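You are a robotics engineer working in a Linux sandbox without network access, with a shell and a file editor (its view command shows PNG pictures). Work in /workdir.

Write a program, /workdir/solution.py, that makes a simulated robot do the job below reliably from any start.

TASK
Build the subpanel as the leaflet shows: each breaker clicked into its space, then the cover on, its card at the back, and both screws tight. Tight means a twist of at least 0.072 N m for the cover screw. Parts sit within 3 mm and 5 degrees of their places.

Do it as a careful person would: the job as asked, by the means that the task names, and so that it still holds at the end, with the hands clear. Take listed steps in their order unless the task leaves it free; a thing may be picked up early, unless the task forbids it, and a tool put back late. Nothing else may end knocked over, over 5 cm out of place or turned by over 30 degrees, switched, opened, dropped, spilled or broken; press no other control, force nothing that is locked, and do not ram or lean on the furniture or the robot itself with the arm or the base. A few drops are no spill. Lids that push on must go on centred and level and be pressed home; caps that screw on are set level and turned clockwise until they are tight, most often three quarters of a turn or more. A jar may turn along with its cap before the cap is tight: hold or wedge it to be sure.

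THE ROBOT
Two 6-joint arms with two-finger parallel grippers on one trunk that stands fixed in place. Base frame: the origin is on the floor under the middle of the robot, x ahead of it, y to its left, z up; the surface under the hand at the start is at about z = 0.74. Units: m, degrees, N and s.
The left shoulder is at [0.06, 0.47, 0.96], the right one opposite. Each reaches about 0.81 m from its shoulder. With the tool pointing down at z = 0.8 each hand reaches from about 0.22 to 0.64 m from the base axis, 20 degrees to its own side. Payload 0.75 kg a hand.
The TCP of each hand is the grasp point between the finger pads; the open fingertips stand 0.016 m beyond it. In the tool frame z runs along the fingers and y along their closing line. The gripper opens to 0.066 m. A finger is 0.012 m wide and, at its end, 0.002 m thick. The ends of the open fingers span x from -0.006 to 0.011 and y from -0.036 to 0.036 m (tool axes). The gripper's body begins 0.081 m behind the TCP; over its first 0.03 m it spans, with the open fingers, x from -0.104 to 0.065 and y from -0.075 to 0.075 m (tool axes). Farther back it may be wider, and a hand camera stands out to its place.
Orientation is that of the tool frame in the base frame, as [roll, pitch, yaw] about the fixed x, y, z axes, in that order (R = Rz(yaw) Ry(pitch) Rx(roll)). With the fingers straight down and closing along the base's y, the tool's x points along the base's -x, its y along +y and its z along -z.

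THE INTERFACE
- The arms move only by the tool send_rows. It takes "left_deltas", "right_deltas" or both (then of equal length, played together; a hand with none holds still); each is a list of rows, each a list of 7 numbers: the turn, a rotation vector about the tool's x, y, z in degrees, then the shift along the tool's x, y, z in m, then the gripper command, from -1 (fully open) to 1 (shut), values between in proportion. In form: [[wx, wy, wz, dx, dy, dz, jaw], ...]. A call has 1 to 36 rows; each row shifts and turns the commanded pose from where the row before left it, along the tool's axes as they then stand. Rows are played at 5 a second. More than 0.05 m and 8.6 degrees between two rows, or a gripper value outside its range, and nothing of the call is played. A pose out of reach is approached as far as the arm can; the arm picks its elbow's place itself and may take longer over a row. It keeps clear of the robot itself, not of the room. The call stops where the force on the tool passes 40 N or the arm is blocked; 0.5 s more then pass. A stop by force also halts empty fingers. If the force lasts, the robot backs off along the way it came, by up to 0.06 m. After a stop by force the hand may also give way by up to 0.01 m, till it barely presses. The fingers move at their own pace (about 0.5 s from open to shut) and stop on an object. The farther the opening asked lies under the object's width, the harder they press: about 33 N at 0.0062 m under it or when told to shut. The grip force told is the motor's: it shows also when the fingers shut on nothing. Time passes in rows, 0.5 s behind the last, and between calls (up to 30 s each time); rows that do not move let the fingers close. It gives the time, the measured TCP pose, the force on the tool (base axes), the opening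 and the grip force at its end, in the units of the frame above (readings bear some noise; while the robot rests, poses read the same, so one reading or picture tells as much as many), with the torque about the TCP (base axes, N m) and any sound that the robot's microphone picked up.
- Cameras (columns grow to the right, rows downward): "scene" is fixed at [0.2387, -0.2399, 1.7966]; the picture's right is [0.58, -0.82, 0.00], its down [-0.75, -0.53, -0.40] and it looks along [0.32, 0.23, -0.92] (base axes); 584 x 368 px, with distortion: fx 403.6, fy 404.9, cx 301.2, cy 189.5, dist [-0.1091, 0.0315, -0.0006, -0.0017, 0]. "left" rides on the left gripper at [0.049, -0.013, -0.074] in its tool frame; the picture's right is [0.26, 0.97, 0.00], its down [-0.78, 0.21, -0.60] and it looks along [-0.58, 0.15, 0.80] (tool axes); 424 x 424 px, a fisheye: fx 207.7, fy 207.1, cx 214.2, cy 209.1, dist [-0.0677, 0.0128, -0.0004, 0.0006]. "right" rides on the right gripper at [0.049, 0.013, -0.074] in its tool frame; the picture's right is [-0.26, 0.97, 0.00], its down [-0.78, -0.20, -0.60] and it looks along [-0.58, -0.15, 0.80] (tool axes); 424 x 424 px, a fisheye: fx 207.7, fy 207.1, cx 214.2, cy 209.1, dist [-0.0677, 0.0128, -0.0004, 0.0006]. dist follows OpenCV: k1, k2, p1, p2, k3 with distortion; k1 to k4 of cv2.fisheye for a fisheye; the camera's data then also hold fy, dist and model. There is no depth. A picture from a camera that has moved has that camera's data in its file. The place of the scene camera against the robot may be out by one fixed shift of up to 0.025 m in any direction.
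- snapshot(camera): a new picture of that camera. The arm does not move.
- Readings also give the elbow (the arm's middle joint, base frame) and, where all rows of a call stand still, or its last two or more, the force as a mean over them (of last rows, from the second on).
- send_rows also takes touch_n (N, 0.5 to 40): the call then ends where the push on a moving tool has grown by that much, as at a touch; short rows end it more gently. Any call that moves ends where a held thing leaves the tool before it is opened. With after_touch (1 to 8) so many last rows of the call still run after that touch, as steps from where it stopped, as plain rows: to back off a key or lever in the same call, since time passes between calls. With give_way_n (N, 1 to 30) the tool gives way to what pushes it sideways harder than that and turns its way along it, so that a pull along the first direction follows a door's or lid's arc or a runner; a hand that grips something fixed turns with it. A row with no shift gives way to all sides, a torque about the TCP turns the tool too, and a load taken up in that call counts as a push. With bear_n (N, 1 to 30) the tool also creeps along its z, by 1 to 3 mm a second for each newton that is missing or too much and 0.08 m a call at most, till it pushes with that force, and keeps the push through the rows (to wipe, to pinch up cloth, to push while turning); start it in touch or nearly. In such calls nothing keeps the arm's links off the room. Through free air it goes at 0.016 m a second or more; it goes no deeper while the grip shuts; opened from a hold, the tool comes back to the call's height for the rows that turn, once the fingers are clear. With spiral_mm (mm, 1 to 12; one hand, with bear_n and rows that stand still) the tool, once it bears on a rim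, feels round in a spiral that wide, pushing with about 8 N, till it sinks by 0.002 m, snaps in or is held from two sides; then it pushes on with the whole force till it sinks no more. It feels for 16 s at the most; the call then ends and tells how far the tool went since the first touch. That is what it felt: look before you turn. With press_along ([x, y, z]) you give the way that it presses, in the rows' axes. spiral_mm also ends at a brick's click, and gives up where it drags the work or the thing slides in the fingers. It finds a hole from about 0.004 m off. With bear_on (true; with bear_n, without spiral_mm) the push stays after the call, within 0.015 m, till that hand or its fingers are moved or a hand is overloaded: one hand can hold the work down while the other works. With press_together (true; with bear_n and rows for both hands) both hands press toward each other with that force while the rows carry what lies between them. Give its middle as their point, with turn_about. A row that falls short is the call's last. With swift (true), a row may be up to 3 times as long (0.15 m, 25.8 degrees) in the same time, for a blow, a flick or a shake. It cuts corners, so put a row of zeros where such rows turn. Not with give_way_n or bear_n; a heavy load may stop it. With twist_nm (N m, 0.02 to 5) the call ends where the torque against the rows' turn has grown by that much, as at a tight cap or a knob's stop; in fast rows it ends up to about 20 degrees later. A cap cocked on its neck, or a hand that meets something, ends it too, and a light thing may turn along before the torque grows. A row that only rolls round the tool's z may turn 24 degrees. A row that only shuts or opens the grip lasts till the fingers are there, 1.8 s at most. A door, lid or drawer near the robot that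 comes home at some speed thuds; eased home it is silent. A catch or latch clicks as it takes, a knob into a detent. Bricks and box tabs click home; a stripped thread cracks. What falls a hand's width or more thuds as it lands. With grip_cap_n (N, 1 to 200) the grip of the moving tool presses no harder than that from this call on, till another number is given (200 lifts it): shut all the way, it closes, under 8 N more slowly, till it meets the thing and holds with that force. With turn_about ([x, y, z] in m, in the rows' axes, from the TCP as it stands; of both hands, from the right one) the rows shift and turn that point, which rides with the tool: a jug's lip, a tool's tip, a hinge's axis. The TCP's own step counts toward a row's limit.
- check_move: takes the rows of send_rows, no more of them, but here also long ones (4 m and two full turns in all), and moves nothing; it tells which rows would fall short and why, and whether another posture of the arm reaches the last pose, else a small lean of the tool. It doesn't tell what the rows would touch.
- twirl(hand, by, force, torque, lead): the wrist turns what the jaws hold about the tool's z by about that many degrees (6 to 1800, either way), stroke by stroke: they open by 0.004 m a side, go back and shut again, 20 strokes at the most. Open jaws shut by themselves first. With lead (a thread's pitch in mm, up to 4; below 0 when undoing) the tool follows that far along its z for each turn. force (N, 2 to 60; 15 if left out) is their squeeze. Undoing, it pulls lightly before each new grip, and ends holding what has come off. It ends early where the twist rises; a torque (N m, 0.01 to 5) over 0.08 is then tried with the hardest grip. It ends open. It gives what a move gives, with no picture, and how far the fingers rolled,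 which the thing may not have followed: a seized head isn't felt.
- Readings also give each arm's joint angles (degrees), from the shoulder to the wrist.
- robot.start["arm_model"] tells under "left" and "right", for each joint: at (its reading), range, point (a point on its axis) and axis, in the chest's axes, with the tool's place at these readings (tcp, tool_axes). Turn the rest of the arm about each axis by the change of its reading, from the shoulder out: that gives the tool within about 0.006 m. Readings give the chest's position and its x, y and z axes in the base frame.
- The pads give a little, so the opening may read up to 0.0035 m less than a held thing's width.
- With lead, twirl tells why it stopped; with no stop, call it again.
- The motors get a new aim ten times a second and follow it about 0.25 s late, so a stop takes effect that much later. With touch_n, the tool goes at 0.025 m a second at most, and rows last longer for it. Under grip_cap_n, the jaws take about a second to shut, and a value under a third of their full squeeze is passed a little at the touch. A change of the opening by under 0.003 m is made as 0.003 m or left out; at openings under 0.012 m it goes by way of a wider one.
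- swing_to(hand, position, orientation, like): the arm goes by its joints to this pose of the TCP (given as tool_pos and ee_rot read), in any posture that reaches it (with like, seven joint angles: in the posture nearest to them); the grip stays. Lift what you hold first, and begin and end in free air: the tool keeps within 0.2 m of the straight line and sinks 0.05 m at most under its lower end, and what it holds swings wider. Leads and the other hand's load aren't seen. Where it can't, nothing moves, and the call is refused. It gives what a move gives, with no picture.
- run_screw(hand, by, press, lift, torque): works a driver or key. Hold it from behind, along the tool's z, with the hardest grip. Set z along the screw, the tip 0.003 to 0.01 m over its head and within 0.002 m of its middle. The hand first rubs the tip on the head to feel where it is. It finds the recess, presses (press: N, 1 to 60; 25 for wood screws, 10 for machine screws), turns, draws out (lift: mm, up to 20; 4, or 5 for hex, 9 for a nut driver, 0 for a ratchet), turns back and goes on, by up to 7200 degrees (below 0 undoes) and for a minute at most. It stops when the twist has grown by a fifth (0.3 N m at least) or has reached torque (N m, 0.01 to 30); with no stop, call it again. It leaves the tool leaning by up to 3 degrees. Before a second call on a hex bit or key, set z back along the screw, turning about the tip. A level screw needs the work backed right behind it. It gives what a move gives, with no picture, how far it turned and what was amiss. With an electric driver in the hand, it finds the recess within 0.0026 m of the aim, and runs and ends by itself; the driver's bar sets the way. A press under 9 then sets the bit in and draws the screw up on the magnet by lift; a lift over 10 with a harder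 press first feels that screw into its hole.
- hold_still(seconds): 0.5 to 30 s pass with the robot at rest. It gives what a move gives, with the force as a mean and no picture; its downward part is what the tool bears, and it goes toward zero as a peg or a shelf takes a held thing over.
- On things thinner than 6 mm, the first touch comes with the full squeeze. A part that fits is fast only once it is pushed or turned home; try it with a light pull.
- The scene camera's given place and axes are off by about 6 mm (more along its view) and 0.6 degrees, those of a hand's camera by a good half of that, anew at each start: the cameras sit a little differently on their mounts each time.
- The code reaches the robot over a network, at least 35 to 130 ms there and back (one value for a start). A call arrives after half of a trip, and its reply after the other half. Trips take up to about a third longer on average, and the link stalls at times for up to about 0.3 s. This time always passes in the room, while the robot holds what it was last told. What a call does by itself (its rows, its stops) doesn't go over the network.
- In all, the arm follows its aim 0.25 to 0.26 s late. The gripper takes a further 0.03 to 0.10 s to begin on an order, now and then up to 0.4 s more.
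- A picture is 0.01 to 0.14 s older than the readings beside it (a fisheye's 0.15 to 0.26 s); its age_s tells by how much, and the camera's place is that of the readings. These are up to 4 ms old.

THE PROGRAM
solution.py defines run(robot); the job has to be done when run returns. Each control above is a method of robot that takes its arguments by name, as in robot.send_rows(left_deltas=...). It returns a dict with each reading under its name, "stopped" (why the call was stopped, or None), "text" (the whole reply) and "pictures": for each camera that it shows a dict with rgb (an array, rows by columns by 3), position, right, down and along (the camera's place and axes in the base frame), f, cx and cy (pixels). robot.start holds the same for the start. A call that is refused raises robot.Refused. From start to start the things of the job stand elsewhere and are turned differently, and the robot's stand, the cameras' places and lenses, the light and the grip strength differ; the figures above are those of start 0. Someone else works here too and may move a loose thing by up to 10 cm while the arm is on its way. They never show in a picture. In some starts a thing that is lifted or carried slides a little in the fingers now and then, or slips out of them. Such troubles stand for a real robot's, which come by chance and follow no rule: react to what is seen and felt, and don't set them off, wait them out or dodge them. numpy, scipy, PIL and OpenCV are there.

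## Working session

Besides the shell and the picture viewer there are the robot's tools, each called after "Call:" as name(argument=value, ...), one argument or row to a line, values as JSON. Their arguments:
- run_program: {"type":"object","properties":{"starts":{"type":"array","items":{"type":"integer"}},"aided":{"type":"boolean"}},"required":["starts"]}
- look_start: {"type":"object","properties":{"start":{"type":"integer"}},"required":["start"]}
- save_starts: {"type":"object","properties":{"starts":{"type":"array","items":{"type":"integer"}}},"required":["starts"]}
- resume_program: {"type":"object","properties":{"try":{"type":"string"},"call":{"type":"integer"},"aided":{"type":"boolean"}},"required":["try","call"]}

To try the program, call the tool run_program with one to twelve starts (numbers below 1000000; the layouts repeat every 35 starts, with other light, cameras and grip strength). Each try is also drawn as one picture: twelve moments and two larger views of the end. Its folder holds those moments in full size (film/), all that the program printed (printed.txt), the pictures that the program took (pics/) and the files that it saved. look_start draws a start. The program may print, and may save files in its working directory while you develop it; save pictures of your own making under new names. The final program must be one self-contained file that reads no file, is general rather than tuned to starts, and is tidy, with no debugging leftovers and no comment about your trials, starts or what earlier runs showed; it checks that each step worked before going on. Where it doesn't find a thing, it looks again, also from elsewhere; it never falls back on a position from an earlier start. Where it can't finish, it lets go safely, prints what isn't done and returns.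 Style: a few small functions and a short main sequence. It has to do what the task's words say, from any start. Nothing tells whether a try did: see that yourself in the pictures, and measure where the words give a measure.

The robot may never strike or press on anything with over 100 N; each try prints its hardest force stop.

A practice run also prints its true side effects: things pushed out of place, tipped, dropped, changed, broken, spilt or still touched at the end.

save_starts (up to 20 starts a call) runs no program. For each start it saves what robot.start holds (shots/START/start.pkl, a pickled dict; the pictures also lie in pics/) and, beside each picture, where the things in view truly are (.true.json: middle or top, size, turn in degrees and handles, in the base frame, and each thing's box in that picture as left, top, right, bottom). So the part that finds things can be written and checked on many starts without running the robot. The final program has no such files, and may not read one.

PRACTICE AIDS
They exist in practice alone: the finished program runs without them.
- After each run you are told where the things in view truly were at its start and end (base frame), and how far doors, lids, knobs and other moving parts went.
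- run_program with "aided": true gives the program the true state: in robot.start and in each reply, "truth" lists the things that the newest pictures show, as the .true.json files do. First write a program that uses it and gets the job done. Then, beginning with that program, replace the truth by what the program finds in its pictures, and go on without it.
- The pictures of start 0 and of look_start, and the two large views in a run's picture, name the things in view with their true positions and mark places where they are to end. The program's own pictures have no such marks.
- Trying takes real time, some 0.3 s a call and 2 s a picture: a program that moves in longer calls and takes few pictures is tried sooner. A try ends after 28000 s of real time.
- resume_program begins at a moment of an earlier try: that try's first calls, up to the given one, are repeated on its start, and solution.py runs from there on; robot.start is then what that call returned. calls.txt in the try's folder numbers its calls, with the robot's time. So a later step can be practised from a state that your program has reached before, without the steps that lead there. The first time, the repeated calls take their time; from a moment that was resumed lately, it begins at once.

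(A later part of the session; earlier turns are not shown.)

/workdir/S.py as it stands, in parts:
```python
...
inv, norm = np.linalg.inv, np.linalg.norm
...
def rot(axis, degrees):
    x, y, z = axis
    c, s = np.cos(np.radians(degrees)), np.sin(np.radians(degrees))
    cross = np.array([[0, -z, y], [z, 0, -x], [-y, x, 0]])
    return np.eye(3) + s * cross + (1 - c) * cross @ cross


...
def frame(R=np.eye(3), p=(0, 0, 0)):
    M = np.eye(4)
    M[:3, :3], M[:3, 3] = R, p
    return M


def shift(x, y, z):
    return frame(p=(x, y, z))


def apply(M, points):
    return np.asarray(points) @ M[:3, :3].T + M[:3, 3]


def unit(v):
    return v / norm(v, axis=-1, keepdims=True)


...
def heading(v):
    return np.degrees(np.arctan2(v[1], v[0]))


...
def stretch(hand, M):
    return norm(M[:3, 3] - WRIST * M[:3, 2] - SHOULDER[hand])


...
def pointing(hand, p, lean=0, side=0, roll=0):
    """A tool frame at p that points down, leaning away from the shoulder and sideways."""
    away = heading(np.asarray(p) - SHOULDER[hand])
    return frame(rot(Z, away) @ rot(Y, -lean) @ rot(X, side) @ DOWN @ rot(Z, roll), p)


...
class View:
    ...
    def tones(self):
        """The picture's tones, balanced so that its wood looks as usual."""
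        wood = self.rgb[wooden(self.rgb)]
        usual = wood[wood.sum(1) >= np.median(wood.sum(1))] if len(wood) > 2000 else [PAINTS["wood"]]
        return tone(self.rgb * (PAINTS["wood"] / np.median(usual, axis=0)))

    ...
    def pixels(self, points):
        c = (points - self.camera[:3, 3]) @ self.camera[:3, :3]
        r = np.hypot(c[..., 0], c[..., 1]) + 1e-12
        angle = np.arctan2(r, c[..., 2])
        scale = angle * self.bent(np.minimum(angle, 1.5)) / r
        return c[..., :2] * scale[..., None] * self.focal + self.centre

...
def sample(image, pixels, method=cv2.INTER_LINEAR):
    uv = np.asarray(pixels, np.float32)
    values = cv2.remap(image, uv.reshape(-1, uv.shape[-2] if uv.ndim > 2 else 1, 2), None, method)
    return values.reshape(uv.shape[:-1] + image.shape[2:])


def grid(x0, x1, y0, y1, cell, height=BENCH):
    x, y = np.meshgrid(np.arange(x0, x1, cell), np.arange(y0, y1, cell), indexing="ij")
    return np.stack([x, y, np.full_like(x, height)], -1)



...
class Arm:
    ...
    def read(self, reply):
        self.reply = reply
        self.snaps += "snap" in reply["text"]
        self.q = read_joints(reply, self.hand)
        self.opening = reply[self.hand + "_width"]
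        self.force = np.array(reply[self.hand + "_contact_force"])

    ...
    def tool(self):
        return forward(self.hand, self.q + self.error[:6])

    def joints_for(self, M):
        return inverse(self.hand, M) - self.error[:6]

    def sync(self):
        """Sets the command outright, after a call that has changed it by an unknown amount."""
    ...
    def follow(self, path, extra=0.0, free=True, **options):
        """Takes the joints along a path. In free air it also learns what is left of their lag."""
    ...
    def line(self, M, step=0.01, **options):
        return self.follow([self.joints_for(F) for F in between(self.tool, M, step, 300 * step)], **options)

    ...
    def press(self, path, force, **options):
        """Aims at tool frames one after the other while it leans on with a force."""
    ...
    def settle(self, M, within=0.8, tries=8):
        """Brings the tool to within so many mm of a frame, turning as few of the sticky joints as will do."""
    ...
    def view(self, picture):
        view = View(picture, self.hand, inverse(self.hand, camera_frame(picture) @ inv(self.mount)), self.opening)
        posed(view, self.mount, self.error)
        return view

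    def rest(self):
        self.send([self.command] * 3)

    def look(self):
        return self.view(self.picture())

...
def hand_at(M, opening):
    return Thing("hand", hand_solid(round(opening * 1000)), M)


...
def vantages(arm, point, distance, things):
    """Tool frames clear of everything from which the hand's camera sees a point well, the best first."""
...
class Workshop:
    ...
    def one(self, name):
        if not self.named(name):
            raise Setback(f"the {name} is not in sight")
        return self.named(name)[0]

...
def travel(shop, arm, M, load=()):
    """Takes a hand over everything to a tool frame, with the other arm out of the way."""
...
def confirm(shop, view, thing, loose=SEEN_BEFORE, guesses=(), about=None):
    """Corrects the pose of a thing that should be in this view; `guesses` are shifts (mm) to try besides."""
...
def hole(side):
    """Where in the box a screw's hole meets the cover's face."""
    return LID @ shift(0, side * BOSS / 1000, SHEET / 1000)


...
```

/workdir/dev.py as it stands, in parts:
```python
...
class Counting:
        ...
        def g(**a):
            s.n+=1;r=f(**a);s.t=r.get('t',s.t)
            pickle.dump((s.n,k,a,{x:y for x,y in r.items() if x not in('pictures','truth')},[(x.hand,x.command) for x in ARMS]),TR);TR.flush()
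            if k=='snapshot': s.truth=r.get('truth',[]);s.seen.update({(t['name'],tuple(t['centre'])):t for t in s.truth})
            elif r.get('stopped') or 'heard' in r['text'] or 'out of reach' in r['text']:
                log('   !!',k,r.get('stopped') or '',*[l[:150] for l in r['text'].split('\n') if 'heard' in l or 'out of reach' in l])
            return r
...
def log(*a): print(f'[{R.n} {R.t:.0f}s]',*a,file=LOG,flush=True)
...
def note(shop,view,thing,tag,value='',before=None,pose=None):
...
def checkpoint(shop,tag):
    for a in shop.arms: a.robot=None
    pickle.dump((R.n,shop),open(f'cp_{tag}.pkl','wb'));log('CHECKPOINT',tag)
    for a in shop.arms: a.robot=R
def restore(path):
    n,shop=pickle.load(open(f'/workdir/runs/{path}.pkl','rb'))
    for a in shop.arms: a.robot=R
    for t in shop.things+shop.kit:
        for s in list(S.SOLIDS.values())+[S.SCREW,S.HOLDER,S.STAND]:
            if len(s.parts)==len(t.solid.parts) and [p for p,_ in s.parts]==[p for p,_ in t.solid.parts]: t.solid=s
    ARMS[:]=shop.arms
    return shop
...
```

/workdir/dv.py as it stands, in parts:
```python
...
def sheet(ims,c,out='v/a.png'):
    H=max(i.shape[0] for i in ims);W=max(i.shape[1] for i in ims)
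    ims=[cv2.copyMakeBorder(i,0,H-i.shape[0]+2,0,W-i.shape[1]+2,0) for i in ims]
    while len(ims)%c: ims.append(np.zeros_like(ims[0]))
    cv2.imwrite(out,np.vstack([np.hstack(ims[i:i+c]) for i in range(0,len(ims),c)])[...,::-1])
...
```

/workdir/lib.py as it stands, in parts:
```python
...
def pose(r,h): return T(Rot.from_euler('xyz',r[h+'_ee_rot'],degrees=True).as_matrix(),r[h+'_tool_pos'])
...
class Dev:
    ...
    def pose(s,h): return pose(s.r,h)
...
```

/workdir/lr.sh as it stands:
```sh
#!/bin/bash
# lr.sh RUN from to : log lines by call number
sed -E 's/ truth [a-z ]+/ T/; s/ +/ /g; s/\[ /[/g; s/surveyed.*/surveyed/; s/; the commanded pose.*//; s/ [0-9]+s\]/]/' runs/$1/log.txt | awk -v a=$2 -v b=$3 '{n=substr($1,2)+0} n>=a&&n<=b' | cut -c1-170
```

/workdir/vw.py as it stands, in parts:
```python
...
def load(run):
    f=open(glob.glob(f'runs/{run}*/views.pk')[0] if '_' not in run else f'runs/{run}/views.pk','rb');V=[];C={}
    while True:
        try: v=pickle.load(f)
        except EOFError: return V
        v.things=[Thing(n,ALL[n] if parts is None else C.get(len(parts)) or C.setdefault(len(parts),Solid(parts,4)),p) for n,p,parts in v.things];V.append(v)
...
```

View /workdir/v/a.png

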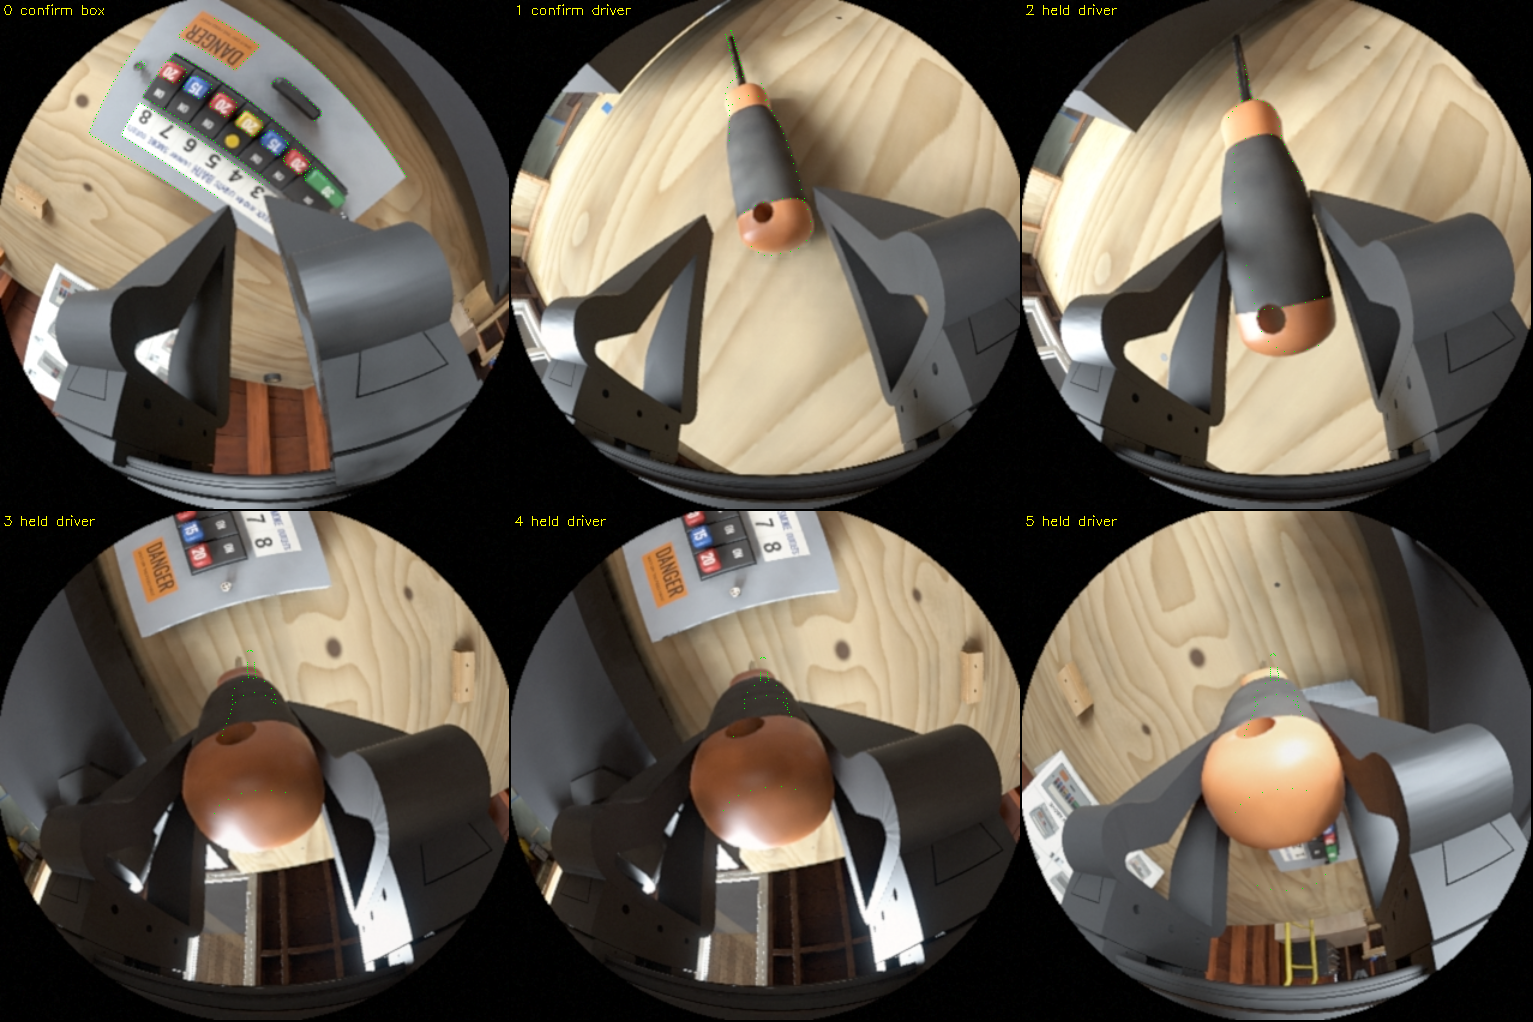

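```bash
cd /workdir; cat > t_g.py <<'E'
from vw import *
V=load('036_start10');ims=[]
for v in V[1:]:
    t=[t for t in v.truth if 'screwdriver' in t['name']][0]
    print({k:t[k] for k in t if k not in('box',)})
    print(' in tool',(apply(inv(v.tool),t['centre'])*1000).round(1),'model',(apply(inv(v.tool),v.things[0].middle)*1000).round(1),v.opening)
    d=v.things[0];d=d.at(shift(*(t['centre']-d.middle))@d.pose)
    im=cv2.resize(v.rgb,None,fx=3,fy=3,interpolation=cv2.INTER_CUBIC)
    for u in v.pixels(apply(d.pose,d.solid.corners)): cv2.circle(im,tuple(np.round((u+.5)*3-.5).astype(int).tolist()),1,(0,255,0),-1)
    ims.append(im[30:930,400:880])
sheet([ims[i] for i in (0,1,2,4)],4)
E
rm -f v/a.png; python3 t_g.py; ls runs/036_start10 runs/036_start10/film
```

```text
{'name': 'panel screwdriver', 'centre': [0.274, -0.574, 0.755], 'size': [0.204, 0.034, 0.031], 'yaw': 133.0, 'tilt': 0, 'foot_top_z': [0.74, 0.771], 'handles': [[0.313, -0.615, 0.755]]}
 in tool [51.6  0.8 86.4] model [52.1  1.4 89.8] 0.0449
{'name': 'panel screwdriver', 'centre': [0.274, -0.575, 0.796], 'size': [0.204, 0.034, 0.031], 'yaw': 134.0, 'tilt': 1, 'foot_top_z': [0.78, 0.812], 'handles': [[0.313, -0.616, 0.796]]}
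 in tool [41.  -1.3 41.9] model [35.5 -1.  48.3] 0.032
{'name': 'panel screwdriver', 'centre': [0.305, -0.334, 0.886], 'size': [0.204, 0.034, 0.031], 'yaw': 157.0, 'tilt': 89, 'foot_top_z': [0.783, 0.99], 'handles': [[0.311, -0.337, 0.942]]}
 in tool [ 6.5 -3.  60.4] model [-5.1 -1.  58.3] 0.0314
{'name': 'panel screwdriver', 'centre': [0.307, -0.332, 0.887], 'size': [0.204, 0.034, 0.031], 'yaw': 178.0, 'tilt': 91, 'foot_top_z': [0.784, 0.991], 'handles': [[0.313, -0.333, 0.944]]}
 in tool [ 4.5 -3.1 60.7] model [-7.6 -1.  57.9] 0.0314
{'name': 'panel screwdriver', 'centre': [0.309, -0.351, 0.887], 'size': [0.204, 0.034, 0.031], 'yaw': 1.0, 'tilt': 91, 'foot_top_z': [0.784, 0.99], 'handles': [[0.305, -0.35, 0.943]]}
 in tool [10.9 -6.  60.4] model [-6.4 -1.  58.1] 0.0314
runs/036_start10:
calls.txt
cp_straight.pkl
film
film.png
log.txt
pics
printed.txt
solution.py
trace.pk
views.pk

runs/036_start10/film:
00_0s.png
01_38s.png
02_90s.png
03_130s.png
04_240s.png
05_331s.png
06_518s.png
07_715s.png
08_882s.png
09_1031s.png
10_1272s.png
11_1471s.png
```

View /workdir/v/a.png

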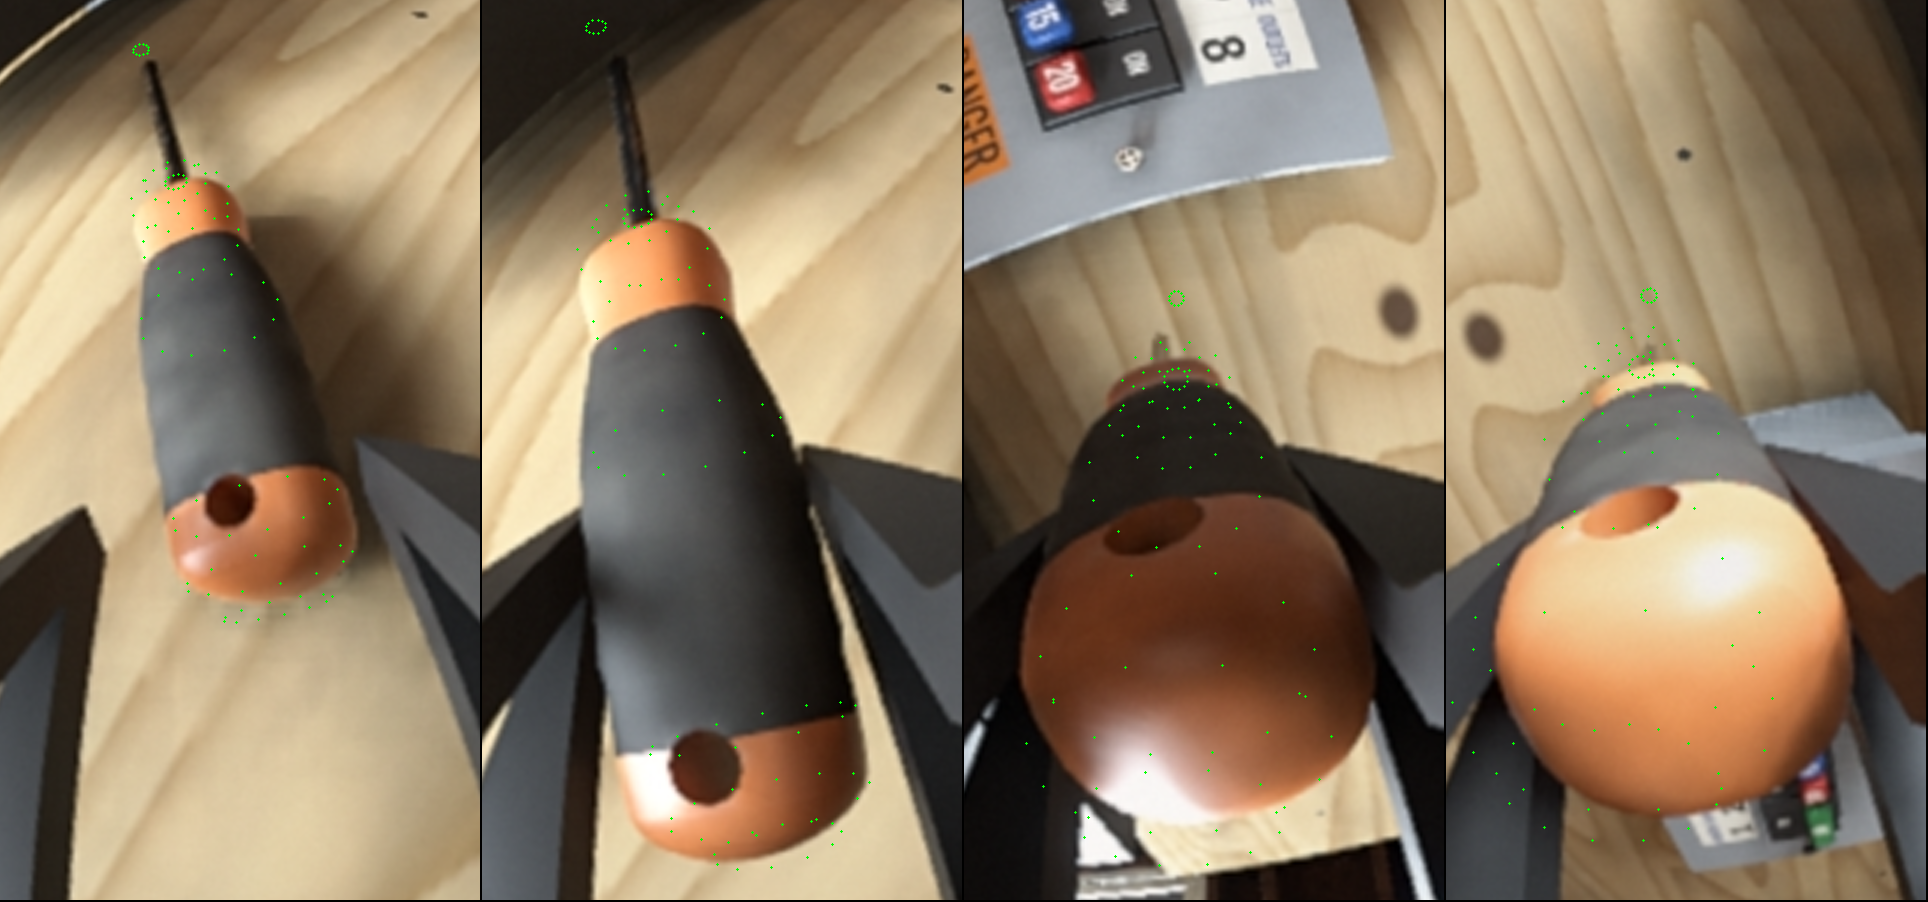

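```bash
cd /workdir; cat > solution.py <<'E'
import sys; sys.path.insert(0,'/workdir')
from dev import *
import dev
@guarded
def run(robot):
    shop=restore('036_start10/cp_straight');arm=shop.right;grip=shop.g;driver=shop.one('driver');box=shop.one('box')
    grip=grip._replace(frame=inv(shift(.007,-.003,.060)@frame(np.eye(3)))@frame()@np.eye(4)) if False else grip
    for place in (np.array([.47,-.13,.775]),apply(box.pose@hole(1),(0,0,.03))):
        def show(roll): return pointing('right',place+.16*Z,roll=roll)
        shop.left.parked=False if shop.left.parked is False else True
        travel(shop,arm,show(0),[(driver,grip)]);arm.parked=True
        driver.pose=arm.tool@inv(grip.frame)
        around=[hand_at(show(r),.032) for r in range(0,360,45)]
        M=next(M for M in vantages(shop.left,place+.04*Z,.14,shop.things+around) if M[2,2]>-.7)
        travel(shop,shop.left,M);shop.left.rest()
        for roll in (-120,-60,0,60,120,0):
            arm.follow([arm.q+np.eye(6)[5]*a for a in np.linspace(0,arm.joints_for(show(roll))[5]-arm.q[5],12)[1:]]);arm.rest()
            driver.pose=arm.tool@inv(grip.frame)
            v=shop.left.look();v.other=arm.tool;note(shop,v,driver,'side')
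        note(shop,arm.look(),driver,'own')
    checkpoint(shop,'shown')
E
```

```text
(no output)
```

Call:
resume_program(
  try="036_start10",
  call=778,
  aided=true,
)

```text
start 10: the program ran to its end; ended at 1566 s after 45 calls; force stops 0; side effects: sub driver is still touched; picture: runs/037_start10/film.png
truly, at the start (base frame, m): panel cover middle [0.653, 0.235, 0.756], turned -93.0 degrees; double breaker middle [0.657, -0.304, 0.765], turned -128.0 degrees; single breaker middle [0.495, 0.086, 0.752], turned 102.0 degrees; single breaker middle [0.535, -0.326, 0.752], turned 114.0 degrees; single breaker middle [0.385, 0.149, 0.752], turned 20.0 degrees; single breaker middle [0.389, -0.309, 0.752], turned 24.0 degrees; single breaker middle [0.462, 0.334, 0.752], turned 73.0 degrees; single breaker middle [0.397, -0.52, 0.752], turned -75.0 degrees; cover screw middle [0.476, -0.471, 0.743], turned -149.0 degrees; cover screw middle [0.568, -0.511, 0.743], turned -7.0 degrees; panel screwdriver middle [0.398, -0.133, 0.755], turned -106.0 degrees; subpanel box middle [0.57, -0.1, 0.777], turned -90.0 degrees
truly, at the end (base frame, m): panel cover middle [0.318, -0.149, 0.821], turned -94.0 degrees; double breaker middle [0.323, -0.074, 0.794], turned -94.0 degrees; single breaker middle [0.312, -0.239, 0.794], turned -94.0 degrees; single breaker middle [0.319, -0.137, 0.794], turned -94.0 degrees; single breaker middle [0.317, -0.163, 0.794], turned -94.0 degrees; single breaker middle [0.316, -0.188, 0.794], turned -94.0 degrees; single breaker middle [0.314, -0.213, 0.794], turned -94.0 degrees; single breaker middle [0.321, -0.112, 0.794], turned -94.0 degrees; cover screw middle [0.31, -0.272, 0.814], turned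 7.0 degrees; cover screw middle [0.326, -0.028, 0.814], turned -48.0 degrees; panel screwdriver middle [0.325, -0.036, 0.958], turned -12.0 degrees; subpanel box middle [0.318, -0.15, 0.777], turned -94.0 degrees
calls 45 t 1566 cpu 1
```

```bash
cd /workdir; ./lr.sh 037_start10 0 100; cat > t_g.py <<'E'
from vw import *
V=load('037_start10');ims=[]
for i in (0,1,2,3,4,7,8,9,10,11):
    v=V[i];d=v.things[0];c=v.pixels(apply(d.pose,[0,0,-.05])).round().astype(int);c=np.clip(c,[70,110],[353,313])
    im=cv2.resize(v.rgb[c[1]-110:c[1]+110,c[0]-70:c[0]+70],None,fx=2.4,fy=2.4,interpolation=cv2.INTER_CUBIC)
    for u in v.pixels(apply(v.other,np.arange(0,.17,.01)[:,None]*Z)): cv2.circle(im,tuple(np.round((u-c+[70,110]+.5)*2.4-.5).astype(int).tolist()),1,(0,255,0),-1)
    ims.append(im)
sheet(ims,5)
E
rm -f v/a.png; python3 t_g.py
```

```text
[6] side driver v0 T[14. -4. -2.3] tilt 91
[9] side driver v1 T[6.2 -14.8 -2.3] tilt 91
[12] side driver v2 T[-8.7 -13.8 -1.5] tilt 90
[15] side driver v3 T[-14. -0.6 -2.1] tilt 91
[18] side driver v4 T[-6.1 11.5 -2.3] tilt 91
[21] side driver v5 T[-8.3 -13.5 -2.3] tilt 91
[22] own driver v6 T[-8.3 -13.5 -2.3] tilt 91
[29] side driver v7 T[12.8 -0.2 -2.8] tilt 91
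[32] side driver v8 T[8.8 -13.3 -2.3] tilt 92
[35] side driver v9 T[-5.3 -16.9 -2.3] tilt 92
[38] side driver v10 T[-15.3 -5.3 -2.5] tilt 91
[41] side driver v11 T[-10.3 8. -2.3] tilt 90
[44] side driver v12 T[-5.4 -16.7 -3. ] tilt 92
[45] own driver v13 T[-5.4 -16.7 -3. ] tilt 92
[45] CHECKPOINT shown
```

View /workdir/v/a.png

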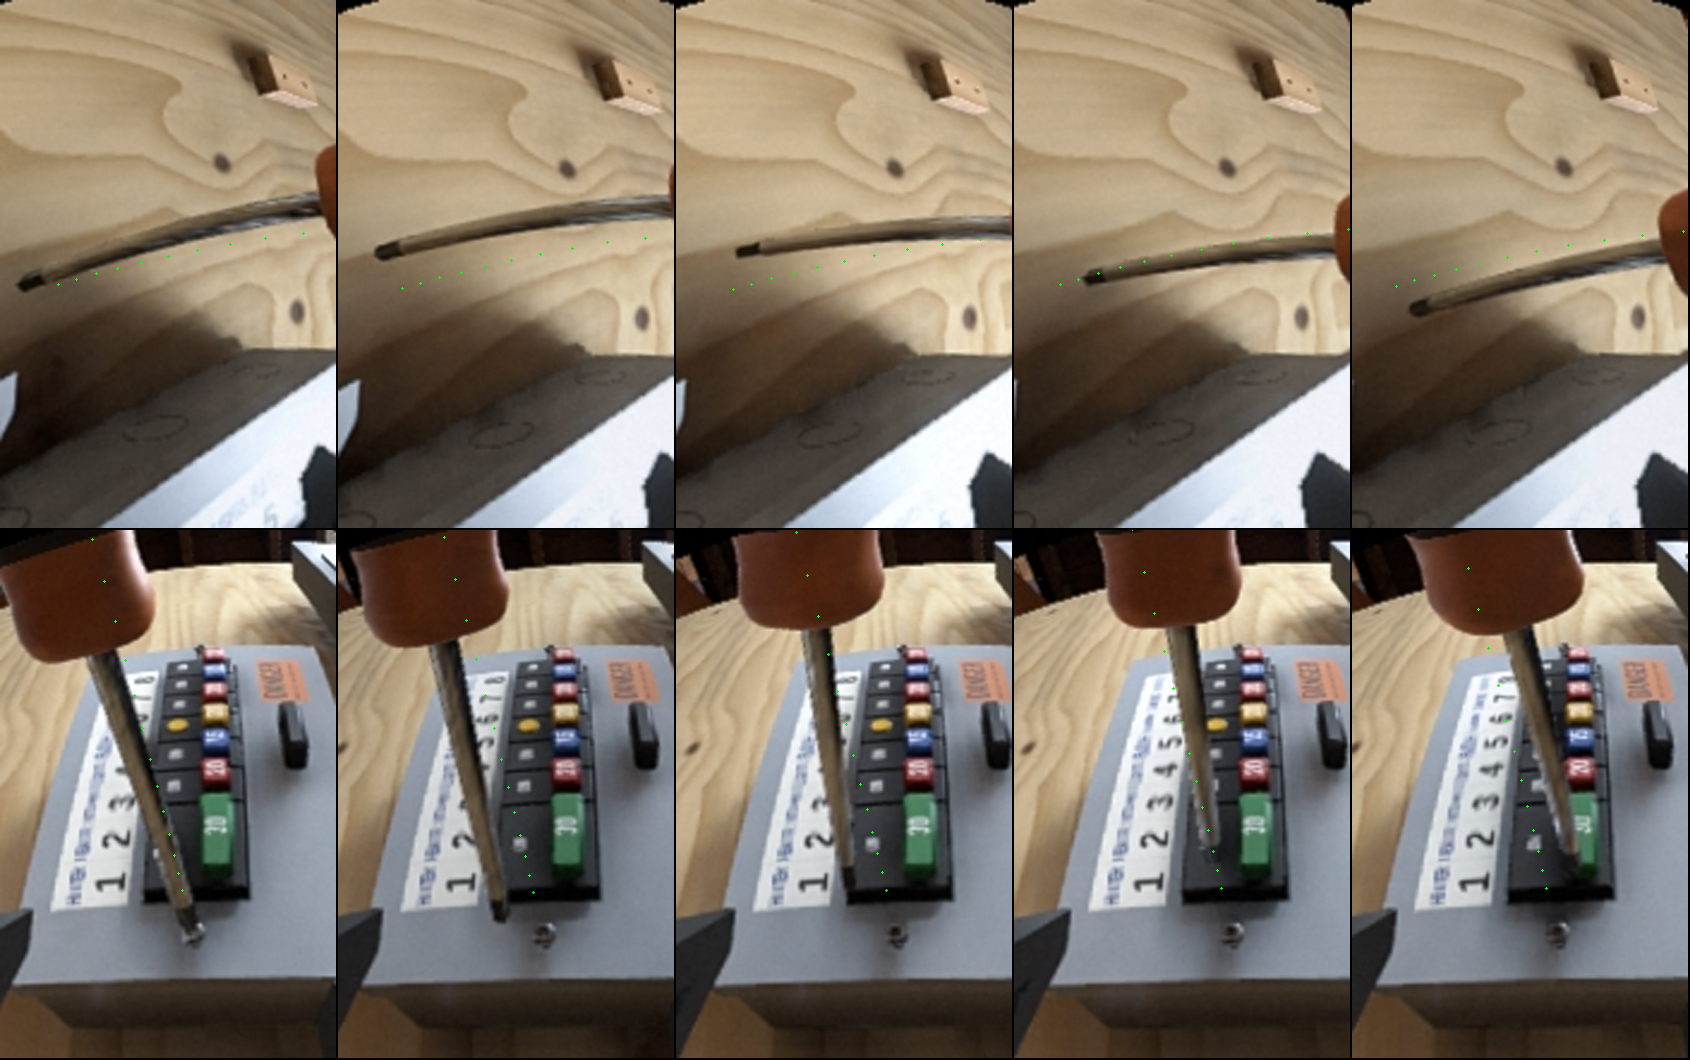

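```bash
cd /workdir
cat > t_g.py <<'E'
from vw import *
def black_point(view, guess):
    moves = grid(-0.022, 0.022, -0.022, 0.022, 0.0004, 0).reshape(-1, 1, 3)
    side = unit(np.cross(Z, guess - view.camera[:3, 3]))
    def light(*offsets):
        return sample(view.tones[..., 0].copy(), view.pixels(guess + moves + np.array(offsets) / 1000)).mean(1)
    inner = light(*[a * side + z * Z for a in (-1, 0, 1) for z in (1, 3, 5)])
    contrast = np.min([light(-5 * Z, -7 * Z), light(5 * side, 5 * side + 4 * Z), light(-5 * side, -5 * side + 4 * Z)], axis=0) - inner
    weight = np.maximum(contrast - 0.7 * contrast.max(), 0) * (norm(moves[:, 0] - moves[contrast.argmax(), 0], axis=1) < 0.005)
    return guess + weight @ moves[:, 0] / weight.sum(),contrast.max()
V=load('037_start10')
for W in (V[:6],V[7:13]):
    P=[black_point(v,apply(v.other,.16*Z)) for v in W];print([round(float(p[1]),2) for p in P])
    A=np.vstack([np.c_[v.other[:2,:2],np.eye(2)] for v in W]);b=np.concatenate([(p[0]-apply(v.other,.16*Z))[:2] for p,v in zip(P,W)])
    x=np.linalg.lstsq(A,b,rcond=None)[0];print(x*1000,((A@x-b)*1000).round(2),unit(P[0][0]-W[0].camera[:3,3]),norm(P[0][0]-W[0].camera[:3,3]))
E
python3 t_g.py
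```

```text
[1.07, 0.93, 1.14, 0.99, 0.6, 1.15]
[ -2.5248 -12.9673   1.644    0.7493] [-0.04 -0.35  0.03  0.43 -0.16 -0.38  1.12  0.45 -0.73  0.28 -0.22 -0.44] [-0.0039 -0.5469 -0.8372] 0.164576062399497
[1.47, 0.86, 0.51, 0.47, 0.53, 0.47]
[ 9.3696  5.6416 -0.1456 12.7866] [  0.65   4.   -11.37  -7.19   6.69   1.38  -7.26  -2.21   3.26   3.02   8.03   1.  ] [ 0.1456 -0.5286 -0.8363] 0.16503533831530884
```

```bash
cd /workdir; cat > solution.py <<'E'
import sys; sys.path.insert(0,'/workdir')
from dev import *
import dev
@guarded
def run(robot):
    shop=restore('037_start10/cp_shown');arm=shop.right;driver=shop.one('driver');box=shop.one('box')
    tip=np.array([-.0025,-.013,.16]);up=unit(np.array([.005,0,.004])-tip)
    D=frame(Rotation.align_vectors([up],[Z])[0].as_matrix(),tip+.102*up);grip=shop.g._replace(frame=inv(D))
    def over(yaw,h): return box.pose@hole(1)@frame(rot(Z,yaw),(0,0,h+.102))@grip.frame
    y0=min(range(0,360,5),key=lambda y:abs(arm.joints_for(over(y,.02))[5]+140))
    log('y0',y0,[round(stretch('right',over(y,.01)),3) for y in range(0,360,45)])
    def state(tag,pic=True):
        t=apply(inv(box.pose@hole(1))@arm.tool,tip)*1000;ex=''
        if pic:
            driver.pose=arm.tool@D;v=shop.left.look();note(shop,v,None,tag) if False else None
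            v.tag=tag;v.things=[];v.truth=dev.R.truth;v.tip=apply(arm.tool,tip);pickle.dump(v,dev.VS);dev.VS.flush()
            ex=[(x['centre'],x['yaw']) for x in dev.R.truth if x['name']=='cover screw' and x['centre'][1]>-.1]
        log(tag,t.round(1),'q6',round(arm.q[5],1),arm.force,arm.reply['right_torque'],ex)
    def rollto(yaw,h):
        a=heading((inv(box.pose@hole(1))@arm.tool@D)[:3,0]);q=arm.q[5];b=a-(arm.joints_for(over(yaw,h))[5]-q)
        return arm.follow([arm.joints_for(over(y,h)) for y in np.linspace(a,b,int(abs(b-a)/8)+2)])
    arm.line(shift(*(over(y0,.028)@D)[:3,3]-(arm.tool@D)[:3,3])@arm.tool)
    rollto(y0,.028);driver.pose=arm.tool@D
    confirm(shop,arm.look(),box)
    for k in range(11):
        arm.line(over(y0,.014),.003);arm.settle(over(y0,.014),.5,5);state(f'hover{k}')
        arm.line(over(y0,.004),.002,free=False);state('down')
        h=apply(inv(box.pose@hole(1))@arm.tool,tip)[2]
        ok=arm.press([over(y0-a,h-.001) for a in np.arange(0,271,7.5)],-4*Z,twist_nm=.08)
        state('turned')
        if not ok and k>4: break
        a=heading((inv(box.pose@hole(1))@arm.tool@D)[:3,0])
        arm.line(over(a,.016),.003,free=False);rollto(y0,.016)
    shop.g=grip
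    checkpoint(shop,'stopped')
E
```

```text
(no output)
```

Call:
resume_program(
  try="037_start10",
  call=823,
  aided=true,
)

```text
start 10: the program ran to its end; ended at 1699 s after 72 calls; force stops 0; side effects: sub driver is still touched; picture: runs/038_start10/film.png
truly, at the start (base frame, m): panel cover middle [0.653, 0.235, 0.756], turned -93.0 degrees; double breaker middle [0.657, -0.304, 0.765], turned -128.0 degrees; single breaker middle [0.495, 0.086, 0.752], turned 102.0 degrees; single breaker middle [0.535, -0.326, 0.752], turned 114.0 degrees; single breaker middle [0.385, 0.149, 0.752], turned 20.0 degrees; single breaker middle [0.389, -0.309, 0.752], turned 24.0 degrees; single breaker middle [0.462, 0.334, 0.752], turned 73.0 degrees; single breaker middle [0.397, -0.52, 0.752], turned -75.0 degrees; cover screw middle [0.476, -0.471, 0.743], turned -149.0 degrees; cover screw middle [0.568, -0.511, 0.743], turned -7.0 degrees; panel screwdriver middle [0.398, -0.133, 0.755], turned -106.0 degrees; subpanel box middle [0.57, -0.1, 0.777], turned -90.0 degrees
truly, at the end (base frame, m): panel cover middle [0.318, -0.149, 0.821], turned -94.0 degrees; double breaker middle [0.323, -0.074, 0.794], turned -94.0 degrees; single breaker middle [0.312, -0.239, 0.794], turned -94.0 degrees; single breaker middle [0.319, -0.137, 0.794], turned -94.0 degrees; single breaker middle [0.317, -0.163, 0.794], turned -94.0 degrees; single breaker middle [0.315, -0.188, 0.794], turned -94.0 degrees; single breaker middle [0.314, -0.213, 0.794], turned -94.0 degrees; single breaker middle [0.321, -0.112, 0.794], turned -94.0 degrees; cover screw middle [0.31, -0.272, 0.814], turned 7.0 degrees; cover screw middle [0.326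, -0.028, 0.813], turned -140.0 degrees; panel screwdriver middle [0.331, -0.029, 0.925], turned -25.0 degrees; subpanel box middle [0.318, -0.15, 0.777], turned -94.0 degrees
calls 72 t 1699 cpu 2
```

```bash
cd /workdir; ./lr.sh 038_start10 0 100; cat > t_g.py <<'E'
from vw import *
V=load(sys.argv[1])[1:];ims=[]
for v in V[:int(sys.argv[2])]:
    c=v.pixels(np.array([.326,-.028,.83])).round().astype(int)
    im=cv2.resize((255*(v.rgb[c[1]-40:c[1]+25,c[0]-25:c[0]+25]/255.)**.6).astype(np.uint8),None,fx=4,fy=4,interpolation=cv2.INTER_CUBIC)
    cv2.circle(im,tuple(np.round((v.pixels(v.tip)-c+[25,40]+.5)*4-.5).astype(int).tolist()),1,(0,255,0),-1);cv2.putText(im,v.tag,(3,14),0,.45,(255,255,0))
    ims.append(im)
sheet(ims,9)
E
rm -f v/a.png; python3 t_g.py 038_start10 27
```

```text
[0] y0 80 [np.float64(0.587), np.float64(0.579), np.float64(0.564), np.float64(0.55), np.float64(0.546), np.float64(0.555), np.float64(0.57), np.float64(0.583)]
[3] confirm box 0.597 [0.5 1.5 0.1 0. -0.5 0.1] v0 T[1.1 8.2 5.6] tilt 0
[5] hover0 [-0.7 0.5 13.5] q6 -137.6 [5.8 12. 1.3] [-0.11, 0.1, -0.02] [([0.326, -0.028, 0.814], -48.0)]
[7] down [1.7 -0.1 8. ] q6 -137.3 [2.6 3.6 14.7] [-0.44, 0.17, -0.03] [([0.326, -0.028, 0.814], -48.0)]
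[8] !! send_rows stopped in row 3 (right hand): the torque grew by the amount asked
[9] turned [1.6 -0. 8.1] q6 -135.7 [3.8 6.3 8.3] [-0.25, 0.29, -0.06] [([0.326, -0.028, 0.814], -46.0)]
[18] hover1 [0.2 2. 12.4] q6 -137.7 [4.3 6.1 -1.3] [0.17, -0.02, 0.02] [([0.326, -0.028, 0.814], -46.0)]
[20] down [1.2 2.2 9.9] q6 -137.2 [1.4 1.1 9.7] [-0.02, 0.11, 0.01] []
[23] turned [-1.2 -1.6 9.1] q6 130.4 [-0.2 -2.5 0.5] [0.3, -0.1, 0.03] [([0.326, -0.028, 0.814], -46.0)]
[33] hover2 [0.8 0.4 12.9] q6 -137.4 [0.4 1.8 1.9] [0.0, 0.06, 0.02] [([0.326, -0.028, 0.814], -46.0)]
[35] down [1.7 0.3 7.8] q6 -137.0 [4.9 10.1 3. ] [-0.31, 0.04, -0.04] []
[38] turned [-1. -1.7 6.6] q6 130.7 [-1.7 -5.2 5.1] [0.13, -0.01, 0.05] []
[43] hover3 [0.1 1. 14.6] q6 -137.3 [2.7 5.4 -1.1] [0.09, -0.11, -0.01] [([0.326, -0.028, 0.813], 110.0)]
[45] down [0.4 0.5 8.1] q6 -137.0 [5.4 9.2 2.3] [-0.3, 0.16, -0.02] []
[46] !! send_rows stopped in row 4 (right hand): the torque grew by the amount asked
[47] turned [0.6 -0.1 6.6] q6 -121.2 [2.2 4.2 3. ] [-0.12, 0.21, -0.06] []
[56] hover4 [0. 0.6 15.8] q6 -137.9 [4.1 10.2 0.6] [0.09, -0.02, 0.0] [([0.326, -0.028, 0.813], 103.0)]
[58] down [1.4 1.1 6.3] q6 -137.3 [3.7 5.9 19. ] [-0.39, 0.17, -0.03] []
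[59] !! send_rows stopped in row 35 (right hand): the torque grew by the amount asked
[60] turned [-1.6 -1.9 5.7] q6 104.7 [-0.5 -0.8 2.2] [-0.03, 0.16, -0.02] []
[68] hover5 [-0.7 0.5 13.4] q6 -137.3 [-1. -2.6 -0.5] [0.1, 0.01, 0.02] [([0.326, -0.028, 0.813], -140.0)]
[70] down [-0. 0.5 8.3] q6 -137.2 [5.1 10.3 1.4] [-0.09, 0.08, -0.03] [([0.326, -0.028, 0.813], -140.0)]
[71] !! send_rows stopped in row 5 (right hand): the torque grew by the amount asked
[72] turned [0.5 0. 7.6] q6 -112.4 [1.7 2.2 1.5] [-0.18, 0.02, -0.03] [([0.326, -0.028, 0.813], -140.0)]
[72] CHECKPOINT stopped
```

View /workdir/v/a.png

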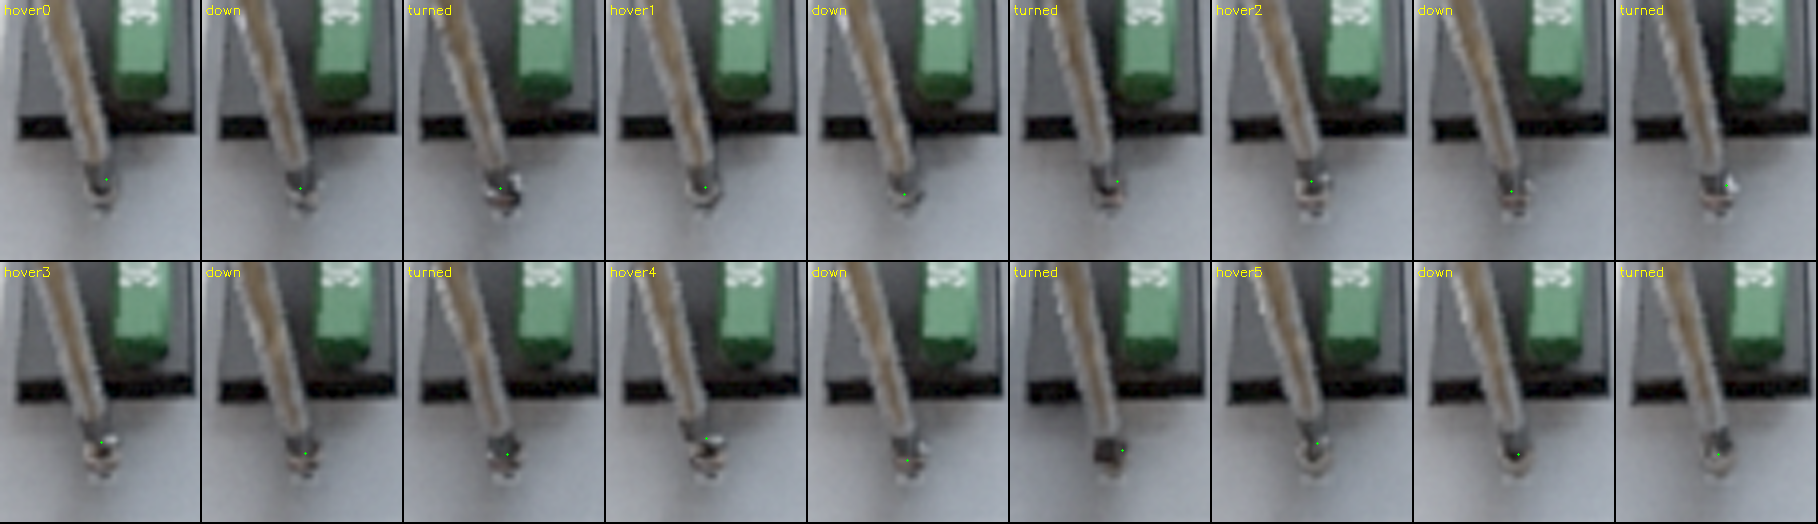

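```bash
cd /workdir; python3 - <<'E'
s=open('solution.py').read()
s=s.replace("037_start10/cp_shown","038_start10/cp_stopped")
a=s.index("    arm.line(shift(*(over(y0,.028)");b=s.index("    shop.g=grip")
s=s[:a]+'''    def yaw(): return heading((inv(box.pose@hole(1))@arm.tool@D)[:3,0])
    def hh(): return apply(inv(box.pose@hole(1))@arm.tool,tip)[2]
    def t6(): return round(float(np.array(arm.reply['right_torque'])@arm.tool[:3,2]),3)
    arm.line(over(yaw(),.016),.003,free=False);arm.sync();rollto(y0,.016)
    for k in range(14):
        arm.line(over(y0,.013),.003);arm.settle(over(y0,.013),.5,5);state(f'hover{k}')
        arm.line(over(y0,.002),.002,free=False);state('down',0)
        for part in range(3):
            ok=arm.press([over(y0-90*part-a,hh()-.001) for a in np.arange(0,91,7.5)],-4*Z,twist_nm=.2)
            state(f'turned {t6()}',0)
            if not ok: break
        if not ok: break
        arm.line(over(yaw(),.015),.003,free=False);rollto(y0,.015)
    checkpoint(shop,'seat')
    a=yaw()
    for k in range(25):
        arm.press([over(a-3*k,hh()-.001)],-8*Z);state(f'step {k} {t6()}')
        if 'heard' in arm.reply['text']: log(arm.reply['text'][-300:])
'''+s[b:]
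open('solution.py','w').write(s)
E
```

```text
(no output)
```

Call:
resume_program(
  try="038_start10",
  call=895,
  aided=true,
)

```text
start 10: the program ran to its end; ended at 1750 s after 62 calls; force stops 0; side effects: sub driver is still touched; picture: runs/039_start10/film.png
truly, at the start (base frame, m): panel cover middle [0.653, 0.235, 0.756], turned -93.0 degrees; double breaker middle [0.657, -0.304, 0.765], turned -128.0 degrees; single breaker middle [0.495, 0.086, 0.752], turned 102.0 degrees; single breaker middle [0.535, -0.326, 0.752], turned 114.0 degrees; single breaker middle [0.385, 0.149, 0.752], turned 20.0 degrees; single breaker middle [0.389, -0.309, 0.752], turned 24.0 degrees; single breaker middle [0.462, 0.334, 0.752], turned 73.0 degrees; single breaker middle [0.397, -0.52, 0.752], turned -75.0 degrees; cover screw middle [0.476, -0.471, 0.743], turned -149.0 degrees; cover screw middle [0.568, -0.511, 0.743], turned -7.0 degrees; panel screwdriver middle [0.398, -0.133, 0.755], turned -106.0 degrees; subpanel box middle [0.57, -0.1, 0.777], turned -90.0 degrees
truly, at the end (base frame, m): panel cover middle [0.318, -0.149, 0.821], turned -94.0 degrees; double breaker middle [0.323, -0.074, 0.794], turned -94.0 degrees; single breaker middle [0.312, -0.239, 0.794], turned -94.0 degrees; single breaker middle [0.319, -0.137, 0.794], turned -94.0 degrees; single breaker middle [0.317, -0.163, 0.794], turned -94.0 degrees; single breaker middle [0.315, -0.188, 0.794], turned -94.0 degrees; single breaker middle [0.314, -0.213, 0.794], turned -94.0 degrees; single breaker middle [0.32, -0.112, 0.794], turned -94.0 degrees; cover screw middle [0.31, -0.272, 0.814], turned 7.0 degrees; cover screw middle [0.326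, -0.028, 0.813], turned 162.0 degrees; panel screwdriver middle [0.328, -0.032, 0.924], turned -80.0 degrees; subpanel box middle [0.318, -0.15, 0.777], turned -94.0 degrees
calls 62 t 1750 cpu 1
```

```bash
cd /workdir; ./lr.sh 039_start10 0 400 | sed -E 's/\(\[0.3[0-9]+, -0.0[0-9]+, /(/' | cut -c1-125
```

```text
[0] y0 85 [np.float64(0.586), np.float64(0.579), np.float64(0.564), np.float64(0.55), np.float64(0.546), np.float64(0.554), n
[10] hover0 [-0.6 -0.2 10.6] q6 -142.3 [1.4 0.8 1.7] [-0.08, -0.02, -0.01] [(0.813], -141.0)]
[11] down [0.2 0.9 6.7] q6 -141.3 [4.4 9.6 5.2] [-0.2, 0.18, -0.04] 
[12] !! send_rows stopped in row 4 (right hand): the torque grew by the amount asked
[12] turned 0.064 [0.5 0.3 6.7] q6 -123.3 [3.1 6.4 7.1] [-0.33, 0.11, -0.09] 
[12] CHECKPOINT seat
[14] step 0 0.008 [0.3 0.4 6.7] q6 -123.5 [4.3 6.8 12.3] [-0.37, -0.22, -0.01] [(0.813], -140.0)]
[16] step 1 -0.03 [0.5 0.5 6.7] q6 -120.8 [-4.1 -10. 14.4] [-0.22, -0.25, 0.04] []
[18] step 2 -0.022 [0.6 0.7 6.7] q6 -117.7 [0.1 -1.3 23.4] [-0.18, -0.08, 0.02] []
[20] step 3 -0.009 [0.5 1. 6.9] q6 -114.9 [-4. -9.2 14.3] [-0.04, -0.26, 0.03] [(0.813], -141.0)]
[22] step 4 -0.06 [0.5 1. 6.9] q6 -111.9 [-3.1 -6.7 16.2] [0.03, -0.22, 0.08] [(0.813], -141.0)]
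[24] step 5 -0.022 [0.5 1.2 6.9] q6 -109.0 [-4.7 -9.6 13.9] [-0.19, -0.16, 0.03] []
[26] step 6 -0.053 [0.4 0.5 6.8] q6 -106.1 [-4.2 -10. 13.8] [-0.15, -0.12, 0.06] []
[28] step 7 -0.05 [0.5 0.4 6.8] q6 -103.0 [-0.8 -1.7 18.8] [0.21, -0.37, 0.09] []
[30] step 8 -0.031 [0.6 0.4 6.8] q6 -100.0 [-2.5 -7.9 16.1] [0.23, -0.27, 0.06] []
[32] step 9 -0.01 [1.1 0.8 6.7] q6 -97.4 [-4.6 -10.6 14.6] [-0.16, -0.13, 0.02] []
[34] step 10 0.002 [0.8 1. 6.9] q6 -94.5 [-3.8 -9.6 14.3] [-0.17, -0.14, 0.01] []
[36] step 11 -0.015 [0.8 0.9 6.9] q6 -91.6 [-3.3 -8.5 13.5] [-0.14, -0.27, 0.04] []
[38] step 12 -0.054 [1. 0.9 6.8] q6 -88.6 [-1. -1.4 20.9] [-0.06, -0.16, 0.07] []
[40] step 13 0.011 [1.1 1.1 6.7] q6 -85.8 [-0.6 -3.5 2.2] [0.08, -0.36, 0.02] []
[42] step 14 -0.057 [0.9 1. 6.8] q6 -82.7 [-1.6 -5.9 16.1] [0.27, -0.4, 0.09] []
[44] step 15 -0.018 [1.5 1.1 6.6] q6 -79.6 [-3.2 -7.9 14.6] [0.14, -0.36, 0.05] []
[46] step 16 -0.003 [1.3 0.9 6.6] q6 -76.9 [3.7 2.2 7.2] [-0.06, -0.28, 0.03] [(0.813], -175.0)]
[48] step 17 -0.029 [1.3 0.8 6.6] q6 -73.7 [5.4 8.9 13.1] [-0.27, -0.03, 0.04] [(0.813], -178.0)]
[50] step 18 -0.005 [1.4 0.8 6.7] q6 -71.0 [-0.2 -1.9 3.5] [0.09, -0.33, 0.03] [(0.813], 180.0)]
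[52] step 19 -0.027 [1.6 0.9 6.6] q6 -68.1 [2.2 2.3 23.6] [0.02, -0.28, 0.05] [(0.813], 177.0)]
[54] step 20 0.011 [1.6 0.7 6.5] q6 -65.0 [-3.2 -9. 14.9] [-0.08, -0.33, 0.02] [(0.813], 173.0)]
[56] step 21 0.004 [1.5 0.9 6.4] q6 -62.1 [6.7 9. 14.4] [-0.34, -0.23, 0.03] [(0.813], 170.0)]
[58] step 22 0.01 [1.6 0.9 6.5] q6 -59.0 [7. 7.4 14.1] [-0.29, -0.2, 0.02] [(0.813], 167.0)]
[60] step 23 0.012 [1.4 0.7 6.5] q6 -56.3 [2.9 2.6 8. ] [-0.01, -0.29, 0.01] [(0.813], 165.0)]
[62] step 24 -0.019 [1.9 0.8 6.5] q6 -53.2 [4.7 6.5 10.2] [-0.14, -0.33, 0.05] [(0.813], 162.0)]
[62] CHECKPOINT stopped
```

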